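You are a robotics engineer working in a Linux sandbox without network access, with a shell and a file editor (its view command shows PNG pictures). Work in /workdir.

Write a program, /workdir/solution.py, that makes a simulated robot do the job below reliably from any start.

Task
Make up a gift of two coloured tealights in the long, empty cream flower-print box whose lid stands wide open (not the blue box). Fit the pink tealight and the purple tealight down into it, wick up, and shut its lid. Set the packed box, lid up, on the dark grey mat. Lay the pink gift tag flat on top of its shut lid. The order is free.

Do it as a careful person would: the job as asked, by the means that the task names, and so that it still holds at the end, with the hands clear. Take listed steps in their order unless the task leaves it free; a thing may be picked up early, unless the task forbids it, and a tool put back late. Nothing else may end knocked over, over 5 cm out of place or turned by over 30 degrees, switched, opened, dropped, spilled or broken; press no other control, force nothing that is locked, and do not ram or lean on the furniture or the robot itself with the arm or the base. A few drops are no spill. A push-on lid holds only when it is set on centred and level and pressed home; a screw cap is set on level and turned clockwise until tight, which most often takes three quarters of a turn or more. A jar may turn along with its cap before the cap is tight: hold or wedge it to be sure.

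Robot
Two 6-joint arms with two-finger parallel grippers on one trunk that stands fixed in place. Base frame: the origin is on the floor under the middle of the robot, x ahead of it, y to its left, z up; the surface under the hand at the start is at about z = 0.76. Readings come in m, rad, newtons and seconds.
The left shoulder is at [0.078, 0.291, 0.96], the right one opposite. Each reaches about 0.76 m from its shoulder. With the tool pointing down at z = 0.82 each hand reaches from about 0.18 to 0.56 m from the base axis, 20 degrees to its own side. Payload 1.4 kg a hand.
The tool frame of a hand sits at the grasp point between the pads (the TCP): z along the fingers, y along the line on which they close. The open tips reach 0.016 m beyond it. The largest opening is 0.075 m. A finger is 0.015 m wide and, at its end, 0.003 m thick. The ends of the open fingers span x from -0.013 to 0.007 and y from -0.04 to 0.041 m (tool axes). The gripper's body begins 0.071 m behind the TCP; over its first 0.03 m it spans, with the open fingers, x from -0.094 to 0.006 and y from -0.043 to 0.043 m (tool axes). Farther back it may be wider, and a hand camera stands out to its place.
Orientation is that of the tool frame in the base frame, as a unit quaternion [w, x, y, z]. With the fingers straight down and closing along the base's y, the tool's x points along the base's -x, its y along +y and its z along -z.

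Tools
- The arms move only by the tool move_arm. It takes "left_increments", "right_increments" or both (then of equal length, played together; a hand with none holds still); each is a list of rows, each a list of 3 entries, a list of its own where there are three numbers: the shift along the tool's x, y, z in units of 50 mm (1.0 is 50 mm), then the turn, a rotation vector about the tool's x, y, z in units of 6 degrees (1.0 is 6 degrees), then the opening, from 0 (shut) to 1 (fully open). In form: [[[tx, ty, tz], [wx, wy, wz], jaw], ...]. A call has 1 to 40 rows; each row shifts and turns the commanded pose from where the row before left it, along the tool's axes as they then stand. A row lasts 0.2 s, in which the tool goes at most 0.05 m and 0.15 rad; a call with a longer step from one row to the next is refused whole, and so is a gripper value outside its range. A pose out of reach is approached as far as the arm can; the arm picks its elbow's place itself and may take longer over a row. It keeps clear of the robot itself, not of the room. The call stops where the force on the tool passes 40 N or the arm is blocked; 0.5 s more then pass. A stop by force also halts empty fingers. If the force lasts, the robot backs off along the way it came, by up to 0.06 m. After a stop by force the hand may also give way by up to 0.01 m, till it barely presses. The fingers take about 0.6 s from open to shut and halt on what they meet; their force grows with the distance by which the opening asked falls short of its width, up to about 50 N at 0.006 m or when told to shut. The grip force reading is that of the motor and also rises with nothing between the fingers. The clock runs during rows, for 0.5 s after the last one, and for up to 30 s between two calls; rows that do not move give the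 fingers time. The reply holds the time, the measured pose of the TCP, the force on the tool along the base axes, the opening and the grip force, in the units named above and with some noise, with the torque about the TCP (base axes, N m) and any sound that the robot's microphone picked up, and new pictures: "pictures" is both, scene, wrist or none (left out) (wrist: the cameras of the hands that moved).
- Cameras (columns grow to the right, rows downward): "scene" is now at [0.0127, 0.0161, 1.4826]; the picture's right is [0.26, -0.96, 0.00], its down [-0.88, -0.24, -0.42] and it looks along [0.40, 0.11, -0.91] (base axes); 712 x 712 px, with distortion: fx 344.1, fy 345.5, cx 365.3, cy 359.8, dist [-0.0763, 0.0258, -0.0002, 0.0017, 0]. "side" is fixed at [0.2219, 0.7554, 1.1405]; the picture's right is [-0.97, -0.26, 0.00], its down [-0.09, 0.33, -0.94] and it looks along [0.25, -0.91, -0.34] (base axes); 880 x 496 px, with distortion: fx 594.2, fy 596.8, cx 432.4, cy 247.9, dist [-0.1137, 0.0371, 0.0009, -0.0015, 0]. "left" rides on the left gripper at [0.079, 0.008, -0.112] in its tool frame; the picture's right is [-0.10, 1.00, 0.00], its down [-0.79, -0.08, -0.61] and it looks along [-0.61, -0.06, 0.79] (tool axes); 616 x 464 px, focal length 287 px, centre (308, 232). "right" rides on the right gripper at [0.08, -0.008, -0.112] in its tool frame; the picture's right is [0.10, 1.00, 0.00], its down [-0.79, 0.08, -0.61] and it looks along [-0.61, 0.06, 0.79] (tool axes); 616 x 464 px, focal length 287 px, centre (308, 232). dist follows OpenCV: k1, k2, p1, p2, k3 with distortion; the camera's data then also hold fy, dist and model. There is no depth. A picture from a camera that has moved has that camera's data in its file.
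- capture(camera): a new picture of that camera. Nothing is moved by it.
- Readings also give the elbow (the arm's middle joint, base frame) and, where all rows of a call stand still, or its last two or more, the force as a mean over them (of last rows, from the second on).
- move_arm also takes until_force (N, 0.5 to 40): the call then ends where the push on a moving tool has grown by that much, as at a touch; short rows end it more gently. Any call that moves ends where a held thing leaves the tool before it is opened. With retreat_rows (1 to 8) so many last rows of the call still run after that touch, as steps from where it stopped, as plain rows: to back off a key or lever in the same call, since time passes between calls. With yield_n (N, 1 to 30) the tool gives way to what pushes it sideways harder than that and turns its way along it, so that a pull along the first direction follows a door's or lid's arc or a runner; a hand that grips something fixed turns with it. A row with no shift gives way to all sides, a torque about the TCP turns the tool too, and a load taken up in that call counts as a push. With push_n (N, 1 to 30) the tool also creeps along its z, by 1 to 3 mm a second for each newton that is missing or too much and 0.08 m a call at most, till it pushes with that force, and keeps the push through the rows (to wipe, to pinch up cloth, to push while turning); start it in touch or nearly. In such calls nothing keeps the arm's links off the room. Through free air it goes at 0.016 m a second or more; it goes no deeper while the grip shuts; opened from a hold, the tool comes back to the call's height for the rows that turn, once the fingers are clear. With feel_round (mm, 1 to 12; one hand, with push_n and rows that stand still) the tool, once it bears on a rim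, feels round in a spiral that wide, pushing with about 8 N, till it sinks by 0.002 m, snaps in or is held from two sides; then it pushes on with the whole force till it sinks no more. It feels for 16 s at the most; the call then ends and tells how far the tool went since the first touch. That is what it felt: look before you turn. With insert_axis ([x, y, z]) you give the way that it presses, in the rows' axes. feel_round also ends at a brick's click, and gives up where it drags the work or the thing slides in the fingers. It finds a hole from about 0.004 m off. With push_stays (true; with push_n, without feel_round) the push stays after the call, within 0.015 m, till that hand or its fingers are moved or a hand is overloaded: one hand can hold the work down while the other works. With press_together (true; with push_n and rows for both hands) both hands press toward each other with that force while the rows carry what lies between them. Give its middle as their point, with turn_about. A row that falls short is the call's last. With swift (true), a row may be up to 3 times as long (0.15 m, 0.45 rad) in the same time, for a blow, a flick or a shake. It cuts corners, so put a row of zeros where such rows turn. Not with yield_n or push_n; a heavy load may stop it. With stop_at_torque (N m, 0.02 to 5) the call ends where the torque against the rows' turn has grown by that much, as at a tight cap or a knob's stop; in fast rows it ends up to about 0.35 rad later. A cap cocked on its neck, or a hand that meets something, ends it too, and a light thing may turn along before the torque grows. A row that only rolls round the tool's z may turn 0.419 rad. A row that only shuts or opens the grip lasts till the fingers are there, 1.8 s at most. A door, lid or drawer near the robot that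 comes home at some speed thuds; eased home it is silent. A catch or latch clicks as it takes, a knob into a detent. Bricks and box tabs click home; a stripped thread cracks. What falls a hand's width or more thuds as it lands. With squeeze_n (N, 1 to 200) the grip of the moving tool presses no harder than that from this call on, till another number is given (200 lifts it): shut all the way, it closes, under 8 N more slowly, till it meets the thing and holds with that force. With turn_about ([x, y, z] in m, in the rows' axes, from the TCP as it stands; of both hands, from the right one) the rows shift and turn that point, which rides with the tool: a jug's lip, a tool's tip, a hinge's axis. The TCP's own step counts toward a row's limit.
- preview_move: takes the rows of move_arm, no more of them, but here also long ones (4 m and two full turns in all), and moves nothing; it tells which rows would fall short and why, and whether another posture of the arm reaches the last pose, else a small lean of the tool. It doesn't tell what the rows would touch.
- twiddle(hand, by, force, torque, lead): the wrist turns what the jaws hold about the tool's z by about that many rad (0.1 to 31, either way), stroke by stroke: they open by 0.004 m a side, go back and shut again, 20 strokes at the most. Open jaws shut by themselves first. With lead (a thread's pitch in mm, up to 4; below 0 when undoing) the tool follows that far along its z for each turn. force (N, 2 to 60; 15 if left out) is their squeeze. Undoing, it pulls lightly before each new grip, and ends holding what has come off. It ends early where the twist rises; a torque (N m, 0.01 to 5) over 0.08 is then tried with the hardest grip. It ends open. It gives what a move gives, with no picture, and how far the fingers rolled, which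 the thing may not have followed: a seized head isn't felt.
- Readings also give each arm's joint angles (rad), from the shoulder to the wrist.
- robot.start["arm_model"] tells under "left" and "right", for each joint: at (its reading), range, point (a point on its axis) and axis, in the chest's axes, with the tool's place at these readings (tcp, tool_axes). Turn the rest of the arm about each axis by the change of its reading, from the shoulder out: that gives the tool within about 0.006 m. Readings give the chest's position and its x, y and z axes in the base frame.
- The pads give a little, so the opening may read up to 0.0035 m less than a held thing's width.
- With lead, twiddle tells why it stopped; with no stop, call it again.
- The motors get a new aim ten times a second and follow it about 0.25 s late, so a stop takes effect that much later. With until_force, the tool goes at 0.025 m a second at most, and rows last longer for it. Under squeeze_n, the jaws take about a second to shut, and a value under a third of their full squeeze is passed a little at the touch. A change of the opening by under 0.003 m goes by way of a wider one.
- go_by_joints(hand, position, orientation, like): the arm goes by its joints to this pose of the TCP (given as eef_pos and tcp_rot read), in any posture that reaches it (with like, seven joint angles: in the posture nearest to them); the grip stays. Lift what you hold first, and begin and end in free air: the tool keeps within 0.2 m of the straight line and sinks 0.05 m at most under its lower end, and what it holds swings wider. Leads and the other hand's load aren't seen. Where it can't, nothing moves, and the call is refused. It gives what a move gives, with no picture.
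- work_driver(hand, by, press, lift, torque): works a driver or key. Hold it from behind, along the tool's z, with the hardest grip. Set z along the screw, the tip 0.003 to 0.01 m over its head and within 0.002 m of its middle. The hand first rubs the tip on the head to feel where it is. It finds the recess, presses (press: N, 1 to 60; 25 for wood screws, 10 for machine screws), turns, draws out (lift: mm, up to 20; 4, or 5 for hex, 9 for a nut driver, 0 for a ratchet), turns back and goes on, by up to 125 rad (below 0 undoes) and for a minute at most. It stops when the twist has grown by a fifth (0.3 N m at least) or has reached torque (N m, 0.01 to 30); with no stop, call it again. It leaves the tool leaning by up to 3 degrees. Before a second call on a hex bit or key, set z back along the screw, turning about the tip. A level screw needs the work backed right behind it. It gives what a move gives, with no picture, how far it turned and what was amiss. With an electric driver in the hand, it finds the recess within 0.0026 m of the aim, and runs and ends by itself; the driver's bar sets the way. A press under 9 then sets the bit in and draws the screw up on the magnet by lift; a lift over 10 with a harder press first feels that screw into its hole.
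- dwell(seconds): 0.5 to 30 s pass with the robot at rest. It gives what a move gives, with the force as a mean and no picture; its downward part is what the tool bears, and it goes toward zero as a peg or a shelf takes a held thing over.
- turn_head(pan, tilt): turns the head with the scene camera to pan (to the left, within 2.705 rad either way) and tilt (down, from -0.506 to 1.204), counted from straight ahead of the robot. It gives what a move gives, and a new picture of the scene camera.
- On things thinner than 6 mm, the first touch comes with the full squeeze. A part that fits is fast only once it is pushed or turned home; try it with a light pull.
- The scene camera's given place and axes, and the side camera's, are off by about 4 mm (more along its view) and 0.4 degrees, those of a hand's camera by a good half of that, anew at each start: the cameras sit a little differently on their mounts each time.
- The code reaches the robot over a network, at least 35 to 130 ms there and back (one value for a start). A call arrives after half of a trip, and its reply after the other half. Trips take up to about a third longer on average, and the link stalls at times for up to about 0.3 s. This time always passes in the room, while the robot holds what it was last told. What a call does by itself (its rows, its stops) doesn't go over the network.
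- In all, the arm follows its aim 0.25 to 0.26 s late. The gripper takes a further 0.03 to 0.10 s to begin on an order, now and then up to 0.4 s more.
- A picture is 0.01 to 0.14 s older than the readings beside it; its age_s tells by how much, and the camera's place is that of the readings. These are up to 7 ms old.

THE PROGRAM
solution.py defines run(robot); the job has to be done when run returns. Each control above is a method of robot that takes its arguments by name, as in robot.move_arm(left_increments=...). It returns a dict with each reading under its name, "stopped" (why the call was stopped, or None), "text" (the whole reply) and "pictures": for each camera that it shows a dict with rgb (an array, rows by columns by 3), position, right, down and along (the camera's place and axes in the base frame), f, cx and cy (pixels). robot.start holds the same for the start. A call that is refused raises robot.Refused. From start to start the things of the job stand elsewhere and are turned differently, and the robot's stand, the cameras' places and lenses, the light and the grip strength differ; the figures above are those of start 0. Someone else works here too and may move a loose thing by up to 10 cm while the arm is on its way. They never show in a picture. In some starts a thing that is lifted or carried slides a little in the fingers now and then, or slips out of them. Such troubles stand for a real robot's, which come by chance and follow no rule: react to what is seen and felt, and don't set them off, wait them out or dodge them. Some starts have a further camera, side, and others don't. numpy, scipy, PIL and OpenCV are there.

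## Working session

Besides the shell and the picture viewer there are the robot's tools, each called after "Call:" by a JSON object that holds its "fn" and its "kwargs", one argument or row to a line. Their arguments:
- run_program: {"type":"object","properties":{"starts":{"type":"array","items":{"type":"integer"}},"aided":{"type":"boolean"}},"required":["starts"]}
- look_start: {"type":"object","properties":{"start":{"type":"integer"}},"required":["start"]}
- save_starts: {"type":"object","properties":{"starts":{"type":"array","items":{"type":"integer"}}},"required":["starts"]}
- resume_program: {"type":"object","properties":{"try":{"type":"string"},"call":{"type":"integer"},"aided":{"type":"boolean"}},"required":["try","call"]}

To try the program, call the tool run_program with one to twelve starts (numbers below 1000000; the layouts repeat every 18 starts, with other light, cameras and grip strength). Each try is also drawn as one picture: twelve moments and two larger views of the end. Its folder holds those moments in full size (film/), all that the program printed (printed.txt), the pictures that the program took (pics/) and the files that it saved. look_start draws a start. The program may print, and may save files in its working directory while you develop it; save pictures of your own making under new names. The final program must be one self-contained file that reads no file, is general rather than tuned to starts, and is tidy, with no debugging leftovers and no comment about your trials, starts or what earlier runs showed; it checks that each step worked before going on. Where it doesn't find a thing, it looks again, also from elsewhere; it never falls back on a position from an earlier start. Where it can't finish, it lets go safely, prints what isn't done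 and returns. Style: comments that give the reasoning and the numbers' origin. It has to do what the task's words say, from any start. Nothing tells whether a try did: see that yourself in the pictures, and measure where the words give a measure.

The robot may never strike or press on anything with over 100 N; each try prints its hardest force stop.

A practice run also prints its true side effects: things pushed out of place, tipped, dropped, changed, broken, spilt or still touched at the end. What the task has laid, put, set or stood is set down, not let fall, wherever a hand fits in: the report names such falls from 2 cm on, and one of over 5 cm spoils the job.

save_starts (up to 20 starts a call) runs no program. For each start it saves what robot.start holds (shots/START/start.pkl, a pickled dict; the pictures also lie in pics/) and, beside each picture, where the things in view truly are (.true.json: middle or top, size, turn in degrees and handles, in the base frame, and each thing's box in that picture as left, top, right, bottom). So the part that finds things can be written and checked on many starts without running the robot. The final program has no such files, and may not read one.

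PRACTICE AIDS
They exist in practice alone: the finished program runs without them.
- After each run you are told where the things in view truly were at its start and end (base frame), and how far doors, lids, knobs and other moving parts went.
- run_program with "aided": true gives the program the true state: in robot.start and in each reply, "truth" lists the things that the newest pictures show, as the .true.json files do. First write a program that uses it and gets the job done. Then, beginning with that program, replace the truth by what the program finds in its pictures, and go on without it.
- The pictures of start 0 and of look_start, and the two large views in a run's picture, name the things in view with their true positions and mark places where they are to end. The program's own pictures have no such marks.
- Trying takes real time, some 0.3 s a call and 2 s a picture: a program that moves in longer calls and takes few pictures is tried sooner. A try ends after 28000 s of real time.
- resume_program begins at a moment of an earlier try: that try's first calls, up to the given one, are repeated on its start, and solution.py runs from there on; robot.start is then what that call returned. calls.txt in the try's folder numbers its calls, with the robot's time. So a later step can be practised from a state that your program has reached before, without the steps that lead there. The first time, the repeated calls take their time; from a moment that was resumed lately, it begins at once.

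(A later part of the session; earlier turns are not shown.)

Call:
{"fn": "run_program", "kwargs": {
  "starts": [7,5],
  "aided": true
}}

```text
start 7: the program ran to its end; ended at 218 s after 69 calls; force stops 0; side effects: none; picture: runs/045_start7/film.png
truly, at the start (base frame, m): tealight middle [0.505, -0.065, 0.772], turned 175.0 degrees; flowered gift box top [0.485, 0.055, 0.766], turned 99.0 degrees; tealight middle [0.5, 0.253, 0.767], turned 160.0 degrees; flowered gift box lid middle [0.455, 0.05, 0.805], turned to 120.2 degrees (shut 0.0, open 135.0); flowered gift box middle [0.485, 0.055, 0.774], turned 99.0 degrees; piercing mat top [0.299, 0.052, 0.769], turned -159.0 degrees; chipboard tag middle [0.249, -0.162, 0.761], turned 99.0 degrees; piercing mat middle [0.299, 0.052, 0.764], turned -155.0 degrees; peach paper sheet middle [0.495, -0.4, 0.76], its own corners [[0.417, -0.298, 0.761], [0.425, -0.508, 0.76], [0.573, -0.502, 0.76], [0.565, -0.292, 0.76]], 100% lying open; powdered tag middle [0.455, -0.625, 0.761], turned -85.0 degrees; ribbon middle [0.55, 0.137, 0.771], its own corners [[0.52, 0.152, 0.776], [0.52, 0.152, 0.767], [0.531, 0.107, 0.767], [0.53, 0.107, 0.776]], 13% lying open; peach ribbon spool middle [0.552, 0.137, 0.771], turned -90.0 degrees; rubber stamp middle [0.63, -0.44, 0.773], turned -80.0 degrees; glue stick middle [0.64, -0.53, 0.808], turned -90.0 degrees; ink pad lid middle [0.64, -0.34, 0.773], turned -90.0 degrees; grid pad middle [0.57, 0.002, 0.762], turned -90.0 degrees
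truly, at the end (base frame, m): tealight middle [0.505, -0.065, 0.772], turned 175.0 degrees; tealight middle [0.5, 0.253, 0.767], turned 160.0 degrees; flowered gift box lid middle [0.455, 0.05, 0.805], turned to 120.2 degrees (shut 0.0, open 135.0); flowered gift box middle [0.485, 0.055, 0.774], turned 99.0 degrees; piercing mat top [0.299, 0.052, 0.769], turned -159.0 degrees; chipboard tag middle [0.36, -0.196, 0.761], turned 121.0 degrees; powdered tag middle [0.455, -0.625, 0.761], turned -85.0 degrees; chipboard tag middle [0.465, 0.4, 0.761], turned -82.0 degrees; score board middle [0.5, 0.604, 0.767], turned -90.0 degrees; peach paper sheet middle [0.495, -0.4, 0.76], its own corners [[0.417, -0.298, 0.761], [0.425, -0.508, 0.76], [0.573, -0.502, 0.76], [0.565, -0.292, 0.76]], 100% lying open
truly, parts that move: flowered gift box lid turns from 0 (shut) to 135 (open) degrees: 120.2 at the start, 120.2 to 120.2 on the way, 120.2 at the end
tag at [ 203.2 -161.3  762.3]
tag at [ 189.5 -157.9  762.4]
drawn to [ 234.4 -156.2  762.3]
drawn to [ 256.6 -154.6  762.5]
carried

start 5: the program ran to its end; ended at 213 s after 55 calls; force stops 0; side effects: pink tag on the floor; pink tag was dropped, not set down; picture: runs/045_start5/film.png
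truly, at the start (base frame, m): tealight middle [0.505, -0.063, 0.772], turned -91.0 degrees; flowered gift box top [0.535, 0.055, 0.766], turned 99.0 degrees; tealight middle [0.564, 0.304, 0.767], turned 171.0 degrees; flowered gift box lid middle [0.505, 0.05, 0.805], turned to 120.2 degrees (shut 0.0, open 135.0); flowered gift box middle [0.535, 0.055, 0.774], turned 99.0 degrees; piercing mat top [0.288, 0.065, 0.769], turned 13.0 degrees; chipboard tag middle [0.259, -0.065, 0.761], turned 104.0 degrees; piercing mat middle [0.288, 0.065, 0.764], turned 17.0 degrees; bone folder middle [0.579, -0.107, 0.768], turned -148.0 degrees; ball stylus middle [0.609, -0.132, 0.77], turned -164.0 degrees; grid pad middle [0.62, 0.002, 0.762], turned -90.0 degrees; ribbon middle [0.6, 0.137, 0.771], its own corners [[0.57, 0.152, 0.776], [0.57, 0.152, 0.767], [0.581, 0.107, 0.767], [0.58, 0.107, 0.776]], 13% lying open; peach ribbon spool middle [0.602, 0.137, 0.771], turned -90.0 degrees; chipboard tag middle [0.515, 0.4, 0.761], turned -82.0 degrees; paper piercer middle [0.632, 0.034, 0.77], turned -64.0 degrees; tape runner middle [0.685, -0.178, 0.773], turned 6.0 degrees
truly, at the end (base frame, m): tealight middle [0.505, -0.063, 0.772], turned -91.0 degrees; flowered gift box top [0.535, 0.055, 0.766], turned 99.0 degrees; tealight middle [0.564, 0.304, 0.767], turned 171.0 degrees; flowered gift box lid middle [0.505, 0.05, 0.805], turned to 120.2 degrees (shut 0.0, open 135.0); flowered gift box middle [0.535, 0.055, 0.774], turned 99.0 degrees; piercing mat top [0.288, 0.065, 0.769], turned 13.0 degrees; chipboard tag middle [0.2, -0.056, 0.001], turned 60.0 degrees; powdered tag middle [0.505, -0.625, 0.761], turned -85.0 degrees
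truly, parts that move: flowered gift box lid turns from 0 (shut) to 135 (open) degrees: 120.2 at the start, 120.2 to 120.2 on the way, 120.2 at the end
tag at [218.3 -59.7 762.3]
tag at [175.  -59.1 762.5]
the tag is not where it was
drawn to [175.5 -59.1 762.4]
the tag is not where it was
drawn to [175.7 -59.1 762.5]
the tag is not where it was
drawn to [175.8 -59.1 762.5]
the tag is not where it was
drawn to [175.8 -59.1 762.5]
the tag is not where it was
drawn to [175.6 -59.1 762.5]
```

```bash
cd /workdir && ls && cat build.sh && ls runs | tail -20 && cat runs/045_start5/out.txt | head -150
```

```text
__pycache__
build.sh
dev
mk.sh
pics
runs
shots
solution.py
src
start0
summ.py
v
#!/bin/sh
cd /workdir; cat src/a_geometry.py src/b_vision.py src/c_motion.py src/d_job.py > solution.py
[ "$1" = final ] || cat dev/tail.py >> solution.py
python3 -m py_compile solution.py && wc -l solution.py
037_start9
038_start10
038_start15
038_start227
038_start36
039_start227
039_start277
039_start35
039_start36
040_start5
040_start7
040_start9
041_start5
041_start7
041_start9
042_start7
043_start7
044_start7
045_start5
045_start7
== survey [] call 0 t=0
   1 line l to [152.3 553.7 976. ] err [-1.6  0.8 -1.6] rot [0.6 0.1 0. ] f [0.2, -2.0, -0.5] w 0.0749
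   2 line r to [ 152.3 -553.7  976. ] err [-1.1  0.9 -0.9] rot [0.4 0.3 0.2] f [-0.5, 2.5, -1.0] w 0.0749
      search mat 1.00@0.282,0.070 0.54@0.262,0.065 0.53@0.302,0.075
      fit 3 scene mat 1.00/112 s0 d [-0.6 -1.   0. ] at [282.8  69.3 760. ] tilt 0.0 yaw 17.7 
      search box 0.83@0.532,0.060 0.67@0.525,0.062 0.64@0.530,0.070
      fit 3 scene box 0.99/188 s0 d [-2.2  1.2  0. ] at [530.3  61.2 762.5] tilt 0.3 yaw -81.3 lid 119 truth-est [ 4.7 -6.2  2.5] tilt 0
      search tag 1.00@0.252,-0.060 0.71@0.693,-0.048 0.68@0.715,-0.022
      fit 3 scene tag 1.00/44 s0 d [ 1.7 -0.8 -0.1] at [254.2 -60.8 762.4] tilt 0.1 yaw 104.2 truth-est [ 4.8 -4.2 -2.4] tilt 0
      search pink 1.00@0.502,-0.058 0.59@0.837,-0.435 0.55@0.847,-0.480
      fit 3 scene pink 1.00/32 s1 d [-2.2  0.4  0.1] at [500.3 -57.1 762.6] tilt 0.6 truth-est [ 4.7 -5.9  2.4] tilt 0
      search purple 0.99@0.555,0.307 0.60@0.860,-0.385 0.58@0.847,-0.348
      fit 3 scene purple 1.00/32 s0 d [-1.2  0.5 -0. ] at [553.8 308.  762.5] tilt 0.5 truth-est [10.2 -4.  -2.5] tilt 0
== calibrate ['left'] call 3 t=12
   4 line l to [271.6  49.8 890.2] err [ 0.2  2.5 -1.8] rot [0.4 0.4 0.2] f [-1.4, 1.4, -0.4] w 0.0749
      fit 5 left mat 1.00/100 s3 d [ 3.7 -1.2  0. ] at [286.5  68.  760. ] tilt 0.1 yaw 17.6 truth-est [ 1.5 -3.  -0. ] tilt 0
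      fit 5 left box 0.96/70 s2 d [-0.5 -0.5  1.8] at [533.3  59.5 764.5] tilt 0.8 yaw -80.9 lid 122 truth-est [ 1.7 -4.5  0.5] tilt 0
      fit 5 left pink 1.00/15 s1 d [-0.8  0.2  0.6] at [504.  -58.5 763.3] tilt 1.4 truth-est [ 1.  -4.5  1.7] tilt 0
      fit 5 left purple 1.00/11 s0 d [ 1.   0.7 -1.1] at [559.7 307.6 761.4] tilt 0.8 truth-est [ 4.3 -3.6 -1.4] tilt 0
   7 line l to [272.4  63.3 891.5] err [ 0.2 -0.7  1.8] rot [-0.2 -0.4 -0.3] f [0.9, -0.7, -1.6] w 0.0749
      fit 8 left mat 1.00/91 s1 d [ 0.6  0.3 -0. ] at [287.5  68.4 760. ] tilt 0.1 yaw 17.8 truth-est [ 0.5 -3.4  0. ] tilt 0
      fit 8 left tag 1.00/23 s1 d [ 0.7 -0.4 -2.2] at [259.  -62.2 760.3] tilt 0.1 yaw 104.2 truth-est [-0.  -2.8 -0.3] tilt 0
   9 line l to [322.3  46.5 884. ] err [-0.5 -1.4  3.3] rot [-0.3 -0.4 -0.1] f [-4.3, 3.8, -0.7] w 0.0749
      fit 10 left mat 0.98/102 s2 d [ 0.8 -0.9 -0. ] at [288.3  67.5 760. ] tilt 0.1 yaw 17.8 truth-est [-0.3 -2.5  0. ] tilt 0
      fit 10 left tag 1.00/36 s0 d [ 0.5 -0.2 -1.6] at [259.6 -62.8 760.9] tilt 0.1 yaw 104.2 truth-est [-0.6 -2.2 -0.9] tilt 0
      fit 10 left fingers 1.00/72 s3
      fit 10 left fingers 0.68/72 s2
      fit 10 left fingers 1.00/72 s1
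      fit 10 left fingers 1.00/72 s3
== calibrate ['right'] call 10 t=42
   11 line l to [152.3 553.7 976. ] err [-1.2 -1.1  1.2] rot [-0.2  0.2  0.3] f [1.9, 3.1, 0.9] w 0.0749
   13 line r to [242.2  67.2 884. ] err [ 1.1 -1.2 -0.5] rot [ 0.   0.  -0.5] f [-0.1, -4.3, 0.4] w 0.0749
      fit 14 right mat 0.81/97 s1 d [-0.2 -0.5  0. ] at [287.6  66.7 760. ] tilt 0.1 yaw 17.7 truth-est [ 0.4 -1.7 -0. ] tilt 0
      fit 14 right tag 1.00/44 s0 d [ 0.   0.3 -0.1] at [259.1 -63.  760.5] tilt 0.2 yaw 104.1 truth-est [-0.1 -2.  -0.5] tilt 0
   16 line r to [293.8  56.8 891.6] err [ 0.9  0.5 -0.5] rot [-0.5  0.   0.4] f [-3.3, -3.4, -2.0] w 0.0749
      fit 17 right mat 1.00/105 s1 d [-0.5 -0.1 -0. ] at [287.1  66.9 760. ] tilt 0.1 yaw 17.6 truth-est [ 0.9 -1.9 -0. ] tilt 0
      fit 17 right box 0.84/58 s1 d [-0.7  0.2  0.2] at [532.9  57.8 764.4] tilt 0.4 yaw -81.6 lid 121 truth-est [ 2.1 -2.8  0.6] tilt 0
      fit 17 right tag 1.00/18 s0 d [ 0.  -0.  -0.1] at [258.3 -62.9 760.5] tilt 0.1 yaw 104.1 truth-est [ 0.7 -2.1 -0.5] tilt 0
   18 line r to [283.  59. 960.] err [ 0.7 -0.4  0.7] rot [-0.   0.1 -0.4] f [-3.2, -5.2, -2.3] w 0.0749
      fit 19 right mat 0.97/112 s1 d [-0.1 -0.1 -0. ] at [286.7  66.9 760. ] tilt 0.1 yaw 17.6 truth-est [ 1.3 -1.9 -0. ] tilt 0
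      fit 19 right box 0.91/136 s1 d [ 0.6  0.1 -0.3] at [533.4  57.8 764.2] tilt 1.1 yaw -81.5 lid 122 truth-est [ 1.6 -2.8  0.8] tilt 0
      fit 19 right pink 1.00/32 s0 d [-0.1  0.1  0.9] at [504.3 -59.9 763.5] tilt 1.1 truth-est [ 0.7 -3.1  1.5] tilt 0
      fit 19 right fingers 0.92/72 s1
      fit 19 right fingers 1.00/72 s3
      fit 19 right fingers 1.00/72 s2
      fit 19 right fingers 1.00/72 s3
== survey [] call 19 t=84
   20 line r to [ 152.3 -553.7  976. ] err [ 2.9 -1.8 -1.1] rot [-0.2 -0.5 -0.2] f [1.7, -2.3, -0.1] w 0.0749
      fit 21 scene mat 1.00/112 s0 d [ 0.  0. -0.] at [288.3  66.2 760. ] tilt 0.1 yaw 17.8 
      fit 21 scene box 0.99/188 s0 d [ 0.3  0.  -0.3] at [535.3  57.6 763.5] tilt 0.9 yaw -81.3 lid 121 truth-est [-0.3 -2.6  1.5] tilt 0
      fit 21 scene tag 1.00/44 s0 d [0. 0. 0.] at [260.2 -63.9 760.4] tilt 0.3 yaw 104.3 truth-est [-1.2 -1.1 -0.4] tilt 0
      fit 21 scene pink 1.00/32 s0 d [-0. -0.  0.] at [505.6 -60.3 763.9] tilt 1.2 truth-est [-0.6 -2.7  1.1] tilt 0
      fit 21 scene purple 1.00/32 s0 d [ 0.1  0.  -0. ] at [559.5 304.5 762.5] tilt 0.8 truth-est [ 4.5 -0.5 -2.5] tilt 0
   22 line r to [234.9 -63.9 837.2] err [-2.1  2.2  2.1] rot [ 0.4 -0.   0.3] f [0.2, -0.2, 2.8] w 0.0196
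      fit 23 right mat 1.00/69 s4 d [ 0.6  0.8 -0. ] at [288.9  66.9 760. ] tilt 0.2 yaw 17.8 truth-est [-0.9 -1.9 -0. ] tilt 0
      fit 23 right purple 1.00/32 s2 d [ 1.4  0.7 -1.8] at [561.6 306.1 760.7] tilt 0.9 truth-est [ 2.4 -2.1 -0.7] tilt 0
      fit 23 right tag 1.00/15 s1 d [-0.2 -0.1 -0.3] at [260.8 -63.  759.9] tilt 0.6 yaw 104.3 truth-est [-1.8 -2.   0.1] tilt 0
   24 line r to [275.6 -63.  788.7] err [-1.7  0.1 -0.6] rot [ 0.1  0.2 -0. ] f [-3.4, -2.2, 1.1] w 0.0196
   25 line r to [215.6 -63.  774.7] err [7.7 4.3 5.1] rot [ 0.8 -1.4 -0.2] f [4.0, 1.7, 1.8] w 0.0195
   26 line r to [215.6 -63.  806.7] err [-1.8  0.  -0.3] rot [ 0.  -0.  -0.1] f [1.6, -0.9, -2.3] w 0.0196
== survey [] call 26 t=107
   27 line r to [ 152.3 -553.7  976. ] err [2.1 1.1 0.5] rot [-0.2  0.1  0. ] f [-0.3, -0.9, -2.7] w 0.0196
      fit 28 scene mat 1.00/112 s0 d [-0.  0. -0.] at [288.9  67.1 760.1] tilt 0.1 yaw 17.8 
      fit 28 scene box 0.99/188 s0 d [-0.  0.  0.] at [535.6  58.8 764.1] tilt 0.8 yaw -81.2 lid 121 truth-est [-0.6 -3.8  0.9] tilt 0
      fit 28 scene tag 0.98/44 s3 d [-2.5  3.4 -0.2] at [218.3 -59.6 762.3] tilt 0.8 yaw 103.9 truth-est [-3.3 -1.4 -2.3] tilt 0
      fit 28 scene pink 1.00/32 s0 d [ 0. -0. -0.] at [506.7 -59.3 763.5] tilt 1.4 truth-est [-1.7 -3.7  1.5] tilt 0
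      fit 28 scene purple 1.00/32 s0 d [-0.1 -0.1  0.1] at [562.  306.4 760.4] tilt 0.9 truth-est [ 2.  -2.4 -0.4] tilt 0
PRINT tag at [218.3 -59.7 762.3]
   29 line r to [199.8 -59.7 839.1] err [-1.7 -2.4  1.8] rot [-0.1  0.  -0.1] f [2.7, -0.9, 2.4] w 0.0196
      fit 30 right mat 1.00/44 s0 d [-0.  0.  0.] at [289.   67.1 760.1] tilt 0.1 yaw 17.8 truth-est [-1.  -2.1 -0.1] tilt 0
      fit 30 right purple 1.00/14 s1 d [ 0.1 -0.  -0. ] at [562.  306.4 760.3] tilt 1.2 truth-est [ 2.  -2.4 -0.3] tilt 0
      fit 30 right tag 0.90/20 s15 d [-1.   0.8 -1. ] at [217.2 -58.8 761.3] tilt 0.5 yaw 104.3 truth-est [-2.2 -2.2 -1.3] tilt 0
   31 line r to [231.7 -58.8 790.4] err [-1.5  0.3 -1.5] rot [-0.3  0.2  0.2] f [-2.9, -1.8, 1.1] w 0.0196
   !! 32 thud None
   TEXT 32 heard: thud
   32 line r to [181.8 -58.8 776.4] err [-0.7  1.  -0.3] rot [ 0.4 -0.4 -0.3] f [0.7, -1.1, -3.0] w 0.0196
   33 line r to [181.8 -58.8 808.4] err [ 0.2  0.3 -0.7] rot [ 0.2 -0.1 -0.1] f [0.0, 0.8, -2.7] w 0.0196
== survey [] call 33 t=128
   34 line r to [ 152.3 -553.7  976. ] err [-1.2  1.   1.3] rot [ 0.1 -0.   0. ] f [0.4, -2.1, -0.2] w 0.0196
      fit 35 scene mat 1.00/112 s0 d [-0.1  0.  -0. ] at [288.6  67.7 760.1] tilt 0.1 yaw 17.8 
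      fit 35 scene box 0.99/188 s0 d [-0.1  0.   0.1] at [535.4  59.1 764.1] tilt 0.6 yaw -81.3 lid 120 truth-est [-0.4 -4.1  0.9] tilt 0
      fit 35 scene tag 0.76/21 s1 d [-8.9 -0.3 -0. ] at [175.1 -59.1 762.5] tilt 0.1 yaw 92.2 truth-est [  24.9    3.1 -762.5] tilt 180
      search tag 0.00@0.164,-0.108 0.00@0.164,-0.078 0.00@0.203,-0.108
      fit 35 scene tag 0.76/21 s1 d [-8.9 -0.3 -0. ] at [175.1 -59.1 762.5] tilt 0.1 yaw 92.2 truth-est [  24.9    3.1 -762.5] tilt 180
      fit 35 scene pink 1.00/32 s0 d [-0.  0.  0.] at [506.4 -58.9 763.6] tilt 1.6 truth-est [-1.4 -4.1  1.4] tilt 0
      fit 35 scene purple 1.00/32 s0 d [-0. -0.  0.] at [562.8 307.6 760. ] tilt 0.8 truth-est [ 1.2 -3.6  0. ] tilt 0
PRINT tag at [175.  -59.1 762.5]
   36 line l to [250.5 -59.1 839.3] err [ 2.2  1.  -0.3] rot [-0.  -0.5 -0.1] f [3.2, -2.0, 1.1] w 0.0201
      fit 37 left mat 1.00/91 s3 d [ 0.7  0.1 -0. ] at [289.5  67.9 760.1] tilt 0.1 yaw 17.7 truth-est [-1.5 -2.9 -0.1] tilt 0
      fit 37 left tag 0.50/28 s1 d [  1.  -16.   -0.8] at [176.6 -75.1 761.7] tilt 0.5 yaw 91.4 truth-est [  23.4   19.1 -761.7] tilt 180 BAD
      fit 37 left tag 0.46/28 s0 d [ 0.7  0.2 -0. ] at [176.2 -58.9 762.5] tilt 0.0 yaw 91.5 truth-est [  23.8    2.9 -762.5] tilt 180 BAD
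      fit 37 left tag 0.46/28 s0 d [ 0.6 -1.  -0.2] at [176.2 -60.1 762.2] tilt 3.1 yaw 91.4 truth-est [  23.8    4.1 -762.2] tilt 180 BAD
PRINT the tag is not where it was
== survey [] call 37 t=144
   38 line l to [152.3 553.7 976. ] err [-1.  -1.8 -1.4] rot [-0.2  0.5  0. ] f [1.5, 2.5, 1.4] w 0.0201
      fit 39 scene mat 1.00/112 s0 d [-0.1  0.  -0. ] at [289.4  67.9 760.1] tilt 0.1 yaw 17.7 
      fit 39 scene box 0.99/188 s0 d [-0. -0.  0.] at [536.1  59.1 764.2] tilt 0.6 yaw -81.4 lid 120 truth-est [-1.1 -4.1  0.8] tilt 0
      fit 39 scene tag 0.94/17 s0 d [0. 0. 0.] at [175.6 -59.1 762.5] tilt 0.0 yaw 92.2 truth-est [  24.4    3.1 -762.5] tilt 180
      fit 39 scene pink 1.00/32 s0 d [-0.1  0.   0.1] at [506.8 -59.  763.7] tilt 1.7 truth-est [-1.8 -4.   1.3] tilt 0
      fit 39 scene purple 1.00/32 s0 d [-0.1 -0.   0. ] at [563.7 307.5 759.9] tilt 0.8 truth-est [ 0.3 -3.5  0.1] tilt 0
PRINT drawn to [175.5 -59.1 762.4]
   40 line l to [251.  -59.1 839.3] err [0.2 2.6 1.1] rot [-0.  -0.3  0.2] f [0.1, 1.0, 1.8] w 0.0201
      fit 41 left mat 1.00/87 s1 d [ 0.2 -0.1 -0. ] at [289.6  67.8 760.1] tilt 0.1 yaw 17.7 truth-est [-1.6 -2.8 -0.1] tilt 0
      fit 41 left tag 0.54/28 s1 d [ 0.6 -3.4 -0.9] at [176.3 -62.5 761.6] tilt 7.0 yaw 91.1 truth-est [  23.7    6.5 -761.6] tilt 180 BAD
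      fit 41 left tag 0.50/28 s1 d [ 1.  -3.8 -0. ] at [176.7 -62.9 762.5] tilt 0.0 yaw 91.1 truth-est [  23.3    6.9 -762.5] tilt 180 BAD
      fit 41 left tag 0.46/28 s1 d [ 0.8 -3.8 -0.6] at [176.5 -62.9 761.9] tilt 2.0 yaw 90.9 truth-est [  23.5    6.9 -761.9] tilt 180 BAD
PRINT the tag is not where it was
== survey [] call 41 t=159
   42 line l to [152.3 553.7 976. ] err [ 2.  -5.   0.9] rot [-0.2  0.6  0.2] f [2.5, 3.9, 0.6] w 0.0201
      fit 43 scene mat 1.00/112 s0 d [-0.  0. -0.] at [289.5  67.8 760.1] tilt 0.1 yaw 17.7 
      fit 43 scene box 0.99/188 s0 d [-0.  0.  0.] at [536.1  59.  764.3] tilt 0.6 yaw -81.4 lid 120 truth-est [-1.1 -4.   0.7] tilt 0
      fit 43 scene tag 0.94/17 s0 d [0.1 0.  0. ] at [175.8 -59.1 762.5] tilt 0.1 yaw 92.1 truth-est [  24.2    3.1 -762.5] tilt 180
      fit 43 scene pink 1.00/32 s0 d [0. 0. 0.] at [506.9 -59.1 763.8] tilt 1.8 truth-est [-1.9 -3.9  1.2] tilt 0
      fit 43 scene purple 1.00/32 s0 d [-0. -0.  0.] at [563.9 307.3 759.9] tilt 0.9 truth-est [ 0.1 -3.3  0.1] tilt 0
PRINT drawn to [175.7 -59.1 762.5]
   44 line l to [251.2 -59.1 839.4] err [-2.9  1.7  0.6] rot [ 0.2 -0.2 -0.2] f [-1.3, 1.3, 2.2] w 0.0201
      fit 45 left mat 1.00/85 s1 d [ 0.1 -0.1 -0. ] at [289.6  67.7 760.1] tilt 0.1 yaw 17.7 truth-est [-1.6 -2.7 -0.1] tilt 0
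      fit 45 left tag 0.39/28 s1 d [ 0.6 -3.  -1.3] at [176.4 -62.1 761.2] tilt 5.3 yaw 91.0 truth-est [  23.6    6.1 -761.2] tilt 180 BAD
      fit 45 left tag 0.39/28 s1 d [ 0.8 -2.7 -0. ] at [176.6 -61.8 762.5] tilt 0.0 yaw 90.8 truth-est [  23.4    5.8 -762.5] tilt 180 BAD
      fit 45 left tag 0.43/28 s1 d [ 0.7 -2.9 -0.5] at [176.5 -62.  762.1] tilt 4.9 yaw 90.7 truth-est [  23.5    6.  -762.1] tilt 180 BAD
PRINT the tag is not where it was
== survey [] call 45 t=175
   46 line l to [152.3 553.7 976. ] err [-1.1 -1.2 -2.7] rot [-0.3  0.6 -0.3] f [1.5, 2.1, 0.5] w 0.0201
      fit 47 scene mat 1.00/112 s0 d [-0.  0. -0.] at [289.5  67.7 760.1] tilt 0.1 yaw 17.7 
      fit 47 scene box 0.99/188 s0 d [ 0.  0. -0.] at [536.1  58.8 764.4] tilt 0.6 yaw -81.4 lid 120 truth-est [-1.1 -3.8  0.6] tilt 0
      fit 47 scene tag 0.94/17 s0 d [-0. -0. -0.] at [175.8 -59.1 762.5] tilt 0.1 yaw 92.1 truth-est [  24.2    3.1 -762.5] tilt 180
      fit 47 scene pink 1.00/32 s0 d [-0. -0.  0.] at [506.9 -59.2 763.8] tilt 1.9 truth-est [-1.9 -3.8  1.2] tilt 0
      fit 47 scene purple 1.00/32 s0 d [-0. -0.  0.] at [564.  307.2 759.9] tilt 0.9 truth-est [-0.  -3.2  0.1] tilt 0
PRINT drawn to [175.8 -59.1 762.5]
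   48 line l to [251.2 -59.1 839.4] err [-1.9  3.9 -0.3] rot [ 0.1 -0.3 -0.1] f [-1.8, 2.1, 2.0] w 0.0201
      fit 49 left mat 1.00/84 s0 d [ 0. -0. -0.] at [289.6  67.7 760.1] tilt 0.1 yaw 17.7 truth-est [-1.6 -2.7 -0.1] tilt 0
      fit 49 left tag 0.43/28 s0 d [ 0.6  0.3 -1.6] at [176.4 -58.9 760.9] tilt 5.3 yaw 90.8 truth-est [  23.6    2.9 -760.9] tilt 180 BAD
      fit 49 left tag 0.43/28 s0 d [ 0.8 -0.4 -0. ] at [176.6 -59.5 762.5] tilt 0.0 yaw 90.6 truth-est [  23.4    3.5 -762.5] tilt 180 BAD
      fit 49 left tag 0.54/28 s4 d [ 1.1 -7.  -0.8] at [176.9 -66.1 761.7] tilt 10.3 yaw 91.3 truth-est [  23.1   10.1 -761.7] tilt 180 BAD
PRINT the tag is not where it was
== survey [] call 49 t=190
   50 line l to [152.3 553.7 976. ] err [ 1.4 -2.2 -0.2] rot [0.3 0.5 0.1] f [1.7, 1.8, 0.1] w 0.0201
      fit 51 scene mat 1.00/112 s0 d [-0.  0. -0.] at [289.5  67.7 760.1] tilt 0.1 yaw 17.7 
      fit 51 scene box 0.99/188 s0 d [-0.  0.  0.] at [536.   58.8 764.4] tilt 0.6 yaw -81.4 lid 120 truth-est [-1.  -3.8  0.6] tilt 0
      fit 51 scene tag 0.94/17 s0 d [0. 0. 0.] at [175.8 -59.1 762.5] tilt 0.1 yaw 92.1 truth-est [  24.2    3.1 -762.5] tilt 180
      fit 51 scene pink 1.00/32 s0 d [-0.   0.   0.1] at [506.8 -59.3 763.9] tilt 2.0 truth-est [-1.8 -3.7  1.1] tilt 0
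      fit 51 scene purple 1.00/32 s0 d [-0. -0.  0.] at [564.1 307.1 759.9] tilt 0.9 truth-est [-0.1 -3.1  0.1] tilt 0
PRINT drawn to [175.8 -59.1 762.5]
   52 line l to [251.2 -59.1 839.4] err [-1.  -2.3 -0.1] rot [-0.  -0.1 -0.1] f [3.8, -4.1, 0.8] w 0.0201
      fit 53 left mat 1.00/88 s0 d [ 0. -0. -0.] at [289.5  67.7 760.1] tilt 0.1 yaw 17.7 truth-est [-1.5 -2.7 -0.1] tilt 0
      fit 53 left tag 0.36/28 s1 d [-0.3 -2.1  0.3] at [175.5 -61.2 762.8] tilt 7.7 yaw 94.1 truth-est [  24.5    5.2 -762.8] tilt 180 BAD
      fit 53 left tag 0.50/28 s2 d [ 0.9 -5.  -0. ] at [176.7 -64.1 762.5] tilt 0.0 yaw 90.8 truth-est [  23.3    8.1 -762.5] tilt 180 BAD
      fit 53 left tag 0.39/28 s3 d [-0.2 -6.4 -0.9] at [175.6 -65.6 761.6] tilt 8.2 yaw 94.9 truth-est [  24.4    9.6 -761.6] tilt 180 BAD
PRINT the tag is not where it was
== survey [] call 53 t=205
```

```bash
cd /workdir && wc -l src/*.py && cat src/d_job.py | head -420
```

```text
  191 src/a_geometry.py
  604 src/b_vision.py
  295 src/c_motion.py
  591 src/d_job.py
 1681 total

# ---------------------------------------------------------------------------------------------
# The job
# ---------------------------------------------------------------------------------------------

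HEAD_POSES = ((0, 1.05), (0.45, 1.05), (-0.45, 1.05), (0, 1.2), (0, 0.85))      # pan, tilt
# A search's score for the right thing and for its best rival on the desk lie either side of these.
LEAST_SCORE = {"mat": 0.6, "box": 0.68, "tag": 0.82, "pink": 0.72, "purple": 0.76}
MOST_SURPRISE = 25      # chi-squared; six degrees of freedom pass it once in three thousand
REACH = 0.72            # from a shoulder's axis, with the hand leaning as far as it can
CARRY_HEIGHT = 0.032    # over the flat things on the desk, and low enough for a slip to do no harm
EMPTY_HEIGHT = 0.08     # over the open lid
OPEN_ANGLES = (110, 122, 134)       # degrees at which an open lid may stay once it has swung


def is_good(fit):
    """A thing in its place shows three quarters of its edges or more; one elsewhere, up to a half."""
    return fit.support >= 0.65 and fit.surprise < MOST_SURPRISE


def best_fit(world, view, name):
    """In a hand's picture edges are sought close by, and also as far off as the belief allows.

    That is at least 20 pixels, some 10 mm, and for the box no more: its edges are too easily confused.
    """
    schedules = [(3, 2, 2, 1.5)] + [(12, 5, 3, 2, 1.5)] * (name == "mat")
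    if view.q is not None:
        far = 20 if name in ("box", "fingers") else int(np.clip(3 * world.blur(view, name), 20, 90))
        schedules = [(6, 4, 3, 2.5), (far, 9, 5, 3, 2.5)]
    return best_of(world.fit(view, name, reaches) for reaches in schedules)


def bold(fit):
    """With more freedom, wrong edges are met more easily; such a fit has to be clearly better."""
    return fit._replace(support=fit.support - 0.15)


def best_of(fits):
    return max(fits, key=lambda fit: (is_good(fit), fit.support))


class Job:
    def __init__(self, robot):
        self.robot = robot
        self.arms = {side: Arm(robot, side) for side in SIDES}
        self.world = World()
        self.calibrated = False
        self.missing = THINGS   # what the last survey did not find
        self.packed = {}        # the tealights seen to sit in the box: their poses in its frame
        self.grip = None        # by which the held thing was taken
        self.origin = None      # where it lay
        self.bench = None       # where the open box was set down to be packed
        self.overview = None    # the last picture of the whole desk

    # ----- moving

    def tool(self, side):
        return self.world.tool(side, self.arms[side].q)

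    def held(self, side):
        return next((name for name, holder in self.world.holder.items() if holder == side), None)

    def line(self, side, *tools, step, pressing=False):
        """Take the tool straight through these true poses, by step a row."""
        tools = [self.tool(side), *tools]
        path = [self.world.readings(side, tool)[0] for a, b in zip(tools, tools[1:]) for tool in between(a, b, step)]
        self.arms[side].follow(np.clip(path, JOINT_LOW + 0.02, JOINT_HIGH - 0.02), pressing)
        self.world.note_posture(side, self.arms[side].q)

    def travel(self, side, goal):
        """Swing the joints evenly to the goal; rise over what is in the way and swerve round the chest."""
        world, name, start = self.world, self.held(side), self.tool(side)
        points, floor, step = hand_points(self.arms[side].jaw * FULL_OPENING), EMPTY_HEIGHT, 0.04
        if name:
            points = np.vstack([hand_points(self.arms[side].opening),
                                apply(world.hold(name), thing_points(name, world.lid))])
            floor, step = CARRY_HEIGHT, 0.02
        first, last = self.arms[side].q, world.readings(side, goal)[0]
        tools, detours = [], []
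        for t in np.linspace(0, 1, 2 + int(np.abs(last - first).max() / (2 * step))):
            tool = world.tool(side, first + (last - first) * t)
            tool[2, 3] = start[2, 3] + (goal[2, 3] - start[2, 3]) * t
            detour = Z * max(0, TABLE + floor - apply(tool, points)[:, 2].min())
            for _ in range(40):     # 12 mm is the arm's error in motion; body_gap has its own on top
                there = shifted(tool, detour)
                cramped = (plate_gap(apply(there, points)) < 0.012
                           or body_gap(side, world.readings(side, there)[0]) < 0.03)
                if not cramped and world.gap(apply(there, points)) > 0.012:
                    break
                detour = detour + (X if cramped else Z) * 0.005
            tools.append(tool)
            detours.append(detour)
        self.line(side, *(shifted(tool, np.max(detours[max(0, k - 1):k + 2], axis=0)) for k, tool in enumerate(tools)),
                  goal, step=step)

    def park(self, side):
        """Out to its side and 0.2 m over the desk, an arm hides nothing and is clear of the other."""
        swing = SIDES[side] * 70 * DEG
        tool = hand_pose(apply(pose(shoulder(side), Z * swing), X * 0.27), swing, 0)
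        if np.linalg.norm(self.tool(side)[:3, 3] - tool[:3, 3]) > 0.03:
            self.travel(side, tool)

    def use(self, side):
        for other in SIDES:
            if other != side:
                self.park(other)

    # ----- seeing

    def hand_view(self, side):
        """A still row lets the arm come to rest, since the picture is older than the readings."""
        arm = self.arms[side]
        reply = arm.send([[[0, 0, 0], [0, 0, 0], arm.jaw]], pictures="wrist")
        self.world.note_posture(side, arm.q)
        self.world.let_lid_swing()
        return View(side, reply["pictures"][side], arm.q, arm.opening)

    def believe(self, fit):
        """Take a thing's edges into the belief if they are where the belief allows."""
        if is_good(fit):
            self.world = fit.world
        return is_good(fit)

    def refit(self, view, name):
        return self.believe(best_fit(self.world, view, name))

    def lid_fits(self, view, angles):
        """The box fitted with its lid starting from each of these angles, in degrees."""
        for angle in angles:
            world = self.world.fork()
            world.set_lid(angle * DEG)
            yield best_fit(world, view, "box")

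    def sightings(self, view, name, centre, reach, least, heading=None):
        """Fits at the places that a search proposes, each as if the thing had been put there anew."""
        camera = self.world.camera(view)
        foot = self.world.thing(name)[2, 3] if name in self.world.anchor else TABLE + PAD / 2
        for score, place in search(view, camera, name, centre, reach, foot, self.world.lid, heading):
            if score > least and min(distance(place, pose(shoulder(side))) for side in SIDES) < REACH:
                # The search took the height for granted, so slide along the ray to the right one.
                rise = self.world.resting(name, place)[2, 3] - foot
                place[:3, 3] += (place[:3, 3] - camera[:3, 3]) * rise / (foot - camera[2, 3])
                yield best_fit(self.world.supposing(name, place), view, name)

    def locate(self, view, name):
        """Seek a thing where it was, within the 10 cm by which someone may have moved it, and anywhere."""
        # Other round things come near the wax's score where it is overexposed, or seen aslant by a hand.
        least = LEAST_SCORE[name] + 0.18 * (name in LIGHTS and (view.burnt or view.q is not None))
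        if name in self.world.anchor:
            place, stay = self.world.thing(name), best_fit(self.world, view, name)
            fits = [stay._replace(support=stay.support + 0.15)]     # a new place must be clearly better
            if stay.support < 0.85 or not is_good(stay):
                # Mat and box may hide each other by half, and close by they have no rivals.
                share = 0.55 if name in ("mat", "box") else 1
                fits += self.sightings(view, name, place[:2, 3], 0.13, share * least, yaw_of(place))
                fits += [best_fit(self.world.supposing(name, place), view, name)] * (name == "mat")
            if self.believe(best_of(fits)):
                return True
        return any(map(self.believe, self.sightings(view, name, (0.42, 0), 0.62, least)))

    def loosen(self, name, shift, foot=None):
        """Allow for what a touch may have done to a thing, which still lies level on its support."""
        place = self.world.thing(name)
        place = pose((*place[:2, 3], place[2, 3] if foot is None else foot), Z * yaw_of(place))
        self.world.put(name, place, [shift, shift, 0.0007, 0.005, 0.005, shift / 0.08, 0.1])

    def suppose(self, name, shift=(0, 0, 0)):
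        """Take a thing to have come to rest somewhere about here, until a picture tells more."""
        self.world = self.world.supposing(name, shifted(self.world.thing(name), shift))

    def see_held(self, view, name):
        """Between flat pads a thing can slide and pivot, but not move along their line."""
        hold, side = self.world.hold(name), self.world.holder[name]
        closing, fits = np.abs(hold[1, :3]), []
        for slid in (1, 4):
            shift = slid * np.array([0.0015, 0.0015, 0.0025]) * (1 - closing) + 0.0005
            self.world.put(name, hold, [*shift, *(0.02 + slid * 0.06 * closing), 0.1], holder=side)
            fit = best_fit(self.world, view, name)
            fits.append(bold(fit) if slid > 1 and name == "box" else fit)
            if not is_good(fit) and name == "box" and self.lid_open():
                fits += map(bold, self.lid_fits(view, OPEN_ANGLES))
            fit = best_of(fits)
            if self.believe(fit) or fit.seen < 10:      # wholly hidden, it is taken to sit as before
                return True
        if name != "box" or fit.support <= 0.5:
            return False
        self.world = fit.world      # in its own shade, the box shows little more than half of its edges
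        return True

    def see_others(self, view, skip):
        """Things seen by the way refine the arm's errors; a wrong match would spoil them, so be strict."""
        for name in THINGS:
            if name != skip and self.world.holder.get(name, "") is None and self.world.blur(view, name) < 8:
                fit = best_fit(self.world, view, name)
                if fit.seen >= 25 and fit.support > 0.8 and fit.surprise < 15:
                    self.world = fit.world

    def see_wanted(self, view, name, roughly):
        """A small shift is simply followed; a lid may have swung, and a fallen thing may lie aslant."""
        before = self.world.thing(name)
        fits = [best_fit(self.world, view, name)]
        if not is_good(fits[-1]):
            self.loosen(name, 0.005)
            fits.append(best_fit(self.world, view, name))
        if not is_good(fits[-1]) and name == "box" and self.lid_open():
            fits += map(bold, self.lid_fits(view, OPEN_ANGLES))
        if not is_good(fits[-1]) and name not in ("mat", "box"):
            self.world.put(name, before, (0.005, 0.005, 0.005, 0.2, 0.2, 0.1, 0))
            fits.append(best_fit(self.world, view, name))
        fit = best_of(fits)
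        found = self.believe(fit) or (roughly and (fit.support > 0.5 or fit.seen < 20))
        return found and distance(before, self.world.thing(name)) < 0.015

    def look(self, side, wanted=None, roughly=False):
        """Update all that the hand's camera shows. The wanted thing must be there, and not have moved.

        Where its rough place will do, it is enough that the picture does not speak against it.
        """
        view, name = self.hand_view(side), self.held(side)
        if name and not self.see_held(view, name):
            raise Setback(f"the {name} is not seen in the hand")
        self.see_others(view, skip=wanted)
        if wanted and not self.see_wanted(view, wanted, roughly):
            raise Setback(f"the {wanted} is not where it was")
        return view

    def desk_views(self):
        """Pictures of the desk: from the head turned several ways, then from each hand."""
        for pan, tilt in HEAD_POSES:
            view = View("scene", self.robot.turn_head(pan=pan, tilt=tilt)["pictures"]["scene"])
            if (pan, tilt) == HEAD_POSES[0]:
                self.overview = view
            yield view
        for side, sign in SIDES.items():
            for swing, (out, lean) in itertools.product((25, -15, -50), ((0.3, 0), (0.42, 25))):
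                tip = apply(pose(shoulder(side), Z * sign * swing * DEG), (out, 0, 0.03))
                self.travel(side, hand_pose(tip, sign * swing * DEG, lean * DEG))
                yield self.hand_view(side)
            self.park(side)

    def survey(self):
        """With both arms out of the way, find everything that is not packed."""
        for side in SIDES:
            self.park(side)
        self.missing = [name for name in THINGS if name not in self.packed]
        for view in self.desk_views():
            for _ in range(2):      # a thing that is found explains what it hides of the others
                self.missing = [name for name in self.missing if not self.locate(view, name)]
            if not self.missing:
                return
        raise Setback("not found: " + ", ".join(self.missing))

    def doubt(self):
        """Forget what was learnt of arms and cameras, and keep only roughly where the things are."""
        old, self.world, self.calibrated = self.world, World(self.world.lid), False
        for name in THINGS:
            if name in old.anchor:
                self.world = self.world.supposing(name, old.thing(name))

    def calibrate(self, side):
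        """The open fingers show the camera's mount, and the level mat shows the joints' offsets.

        Three postures as unlike as can be tell the offsets apart. Until then the hand may be
        0.03 m off, so it keeps well over the desk.
        """
        self.use(side)
        self.arms[side].jaw = 1.0
        for name in ("mat", "tag"):
            options = viewpoints(self.world, side, self.world.thing(name)[:3, 3], 0.1)
            if options:
                break
        visited, views = [self.arms[side].q], []
        while options and len(views) < 3:
            if len(visited) > len(views) + 3:
                raise Setback(f"the {name} is not where it was")
            q, tool = max(options, key=lambda option: min(np.linalg.norm(option[0] - q) for q in visited))
            visited.append(q)
            self.travel(side, tool)
            view = self.hand_view(side)
            if self.refit(view, name):
                self.see_others(view, skip=name)
                views.append(view)
        # The dark fingers show best where the mat is not behind them.
        for view in sorted(views, key=lambda view: -best_fit(self.world, view, "fingers").support)[:1]:
            self.refit(view, "fingers")

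    # ----- handling

    def take(self, side, name, grip, tool):
        """Look twice on the way down, since the thing may be moved until the last moment."""
        arm = self.arms[side]

        def over(height):
            return shifted(self.world.thing(name) @ tool, Z * height)

        self.use(side)
        arm.jaw = grip.opening / FULL_OPENING
        self.travel(side, over(LOOK_HEIGHT))
        self.look(side, name)
        self.line(side, over(NEAR_HEIGHT), step=0.01)
        self.look(side, name)
        self.settle(side, over(NEAR_HEIGHT))
        self.line(side, over(-grip.press), step=0.005, pressing=grip.press > 0)
        arm.grip(0, squeeze_n=grip.squeeze)
        if abs(arm.opening - grip.width) > 0.004:       # the pads give by up to 3.5 mm
            self.suppose(name)
            raise Setback(f"the {name} is not between the fingers")
        arm.lost = False
        self.grip, self.origin, lifted = grip, self.world.thing(name), over(0.034)
        hold = inverse(self.tool(side)) @ self.world.thing(name) @ tool @ inverse(grip.tool)
        hold[1, 3] = inverse(grip.tool)[1, 3]           # the closing jaws have centred it
        self.world.put(name, hold, [0] * 7, holder=side)
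        self.line(side, lifted, step=0.007)
        self.look(side)

    def settle(self, side, tool):
        """Correct a small error while nothing touches; under 1.5 mm the friction makes it a lottery."""
        for _ in range(2):
            error = inverse(self.tool(side)) @ tool
            if np.linalg.norm(error[:3, 3]) > 0.0015 or np.linalg.norm(turn_of(error)) > 1 * DEG:
                self.line(side, tool, step=0.003)

    def release(self, side, foot):
        """Open a little and draw back: from a tealight along the tilted fingers, else straight up."""
        name = self.held(side)
        self.loosen(name, 0.003, foot)
        self.arms[side].grip(self.grip.release)
        tool = self.tool(side)
        self.line(side, shifted(tool, (-tool[:3, 2] if name in LIGHTS else Z) * 0.05), step=0.01)

    def put(self, side, name, goals):
        """Aim the thing, not the hand: each look shows anew how it sits in the fingers."""
        goal = best_put(self.world, side, name, self.grip._replace(tool=inverse(self.world.hold(name))), goals)[1]
        if goal is None:
            raise Setback(f"the {name} cannot be put down as it is held")
        fine = name in LIGHTS and goal.parent == "box"      # box and tag hide much of what they go on

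        def at(shift):
            return shifted(place_of(self.world, goal)[0], shift) @ inverse(self.world.hold(name))

        self.travel(side, at(place_of(self.world, goal)[1]))
        self.look(side, goal.parent, roughly=not fine)
        near = Z * (NEAR_HEIGHT if name in LIGHTS else 0.01)    # a tealight's goal is 15 mm under the rim
        self.line(side, at(near + Z * 0.006), at(near), step=0.006)
        self.look(side, "box" if fine else None)
        self.settle(side, at(near))
        self.line(side, at(-Z * (0 if fine else 0.001)), step=0.003, pressing=True)
        self.release(side, place_of(self.world, goal)[0][2, 3])
        if goal.parent:
            self.loosen(goal.parent, 0.002)

    def carry(self, name, goals):
        """Carry a thing to the best of the goals and tell by which hand; or to a stop on the way."""
        takes = takes_for(self.world, name)
        take = direct = best_carry(self.world, name, takes, goals)[1]
        if direct is None:
            take, goals = self.plan_stop(name, takes, goals)
        _, side, grip, tool = take
        self.take(side, name, grip, tool)
        self.put(side, name, goals)
        return side if direct else None

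    def bare_places(self, name):
        """Forty places on the bare desk, near the middle, with room for the fingers round the thing."""
        headings = [0] if name in LIGHTS else range(0, 360 if name == "box" else 180, 30)
        places = [pose((x, y, TABLE), Z * heading * DEG) for x in np.arange(0.24, 0.47, 0.04)
                  for y in np.arange(-0.28, 0.41, 0.04) for heading in headings]
        points = thing_points(name, self.world.lid)
        room = self.overview.room(self.world.camera(self.overview), np.array([apply(p, points) for p in places]))
        places = [place for place, least in zip(places, room.min(axis=1)) if least > 0.022]
        return sorted(places, key=lambda place: distance(place, pose((0.32, 0, 0))))[:40]

    def set_aside(self, name):
        self.carry(name, desk_goals(name, self.bare_places(name)))

    def plan_stop(self, name, takes, goals):
        """The take and the goals for a stop from where a hand can bring the thing to its goals."""
        best = math.inf, None, None
        for place in self.bare_places(name):
            stops = desk_goals(name, [place])
            cost, take = best_carry(self.world, name, takes, stops)
            if cost < best[0]:
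                future = self.world.fork()
                future.put(name, place, [0] * 7)
                cost += best_carry(future, name, takes_for(future, name), goals)[0]
            if cost < best[0]:
                best = cost, take, stops
        if best[1] is None:
            raise Setback(f"no hand can bring the {name} to its place")
        return best[1:]

    def free_hands(self):
        """Set a held thing back where it was taken, open the jaws a little and rise."""
        for side, arm in self.arms.items():
            name = self.held(side)
            if name and self.is_held(side):
                tool = self.origin @ inverse(self.world.hold(name))
                self.travel(side, shifted(tool, Z * 0.03))
                self.line(side, shifted(tool, -Z * 0.001), step=0.004, pressing=True)
                self.release(side, self.origin[2, 3])
            elif name:      # it has slipped out and lies somewhere below
                self.suppose(name)
            if arm.jaw == 0:
                arm.grip(arm.opening + 0.012)

    def is_held(self, side):
        arm = self.arms[side]
        arm.grip(0)
        return not arm.lost and abs(arm.opening - self.grip.width) < 0.004

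    # ----- the steps

    def lid_open(self):
        return self.world.lid != 0

    def in_frame(self, parent, name):
        return inverse(self.world.thing(parent)) @ self.world.thing(name)

    def box_is_set(self):
        """Its middle is well inside the mat, whose half width is 0.05 m, and it stands level."""
```

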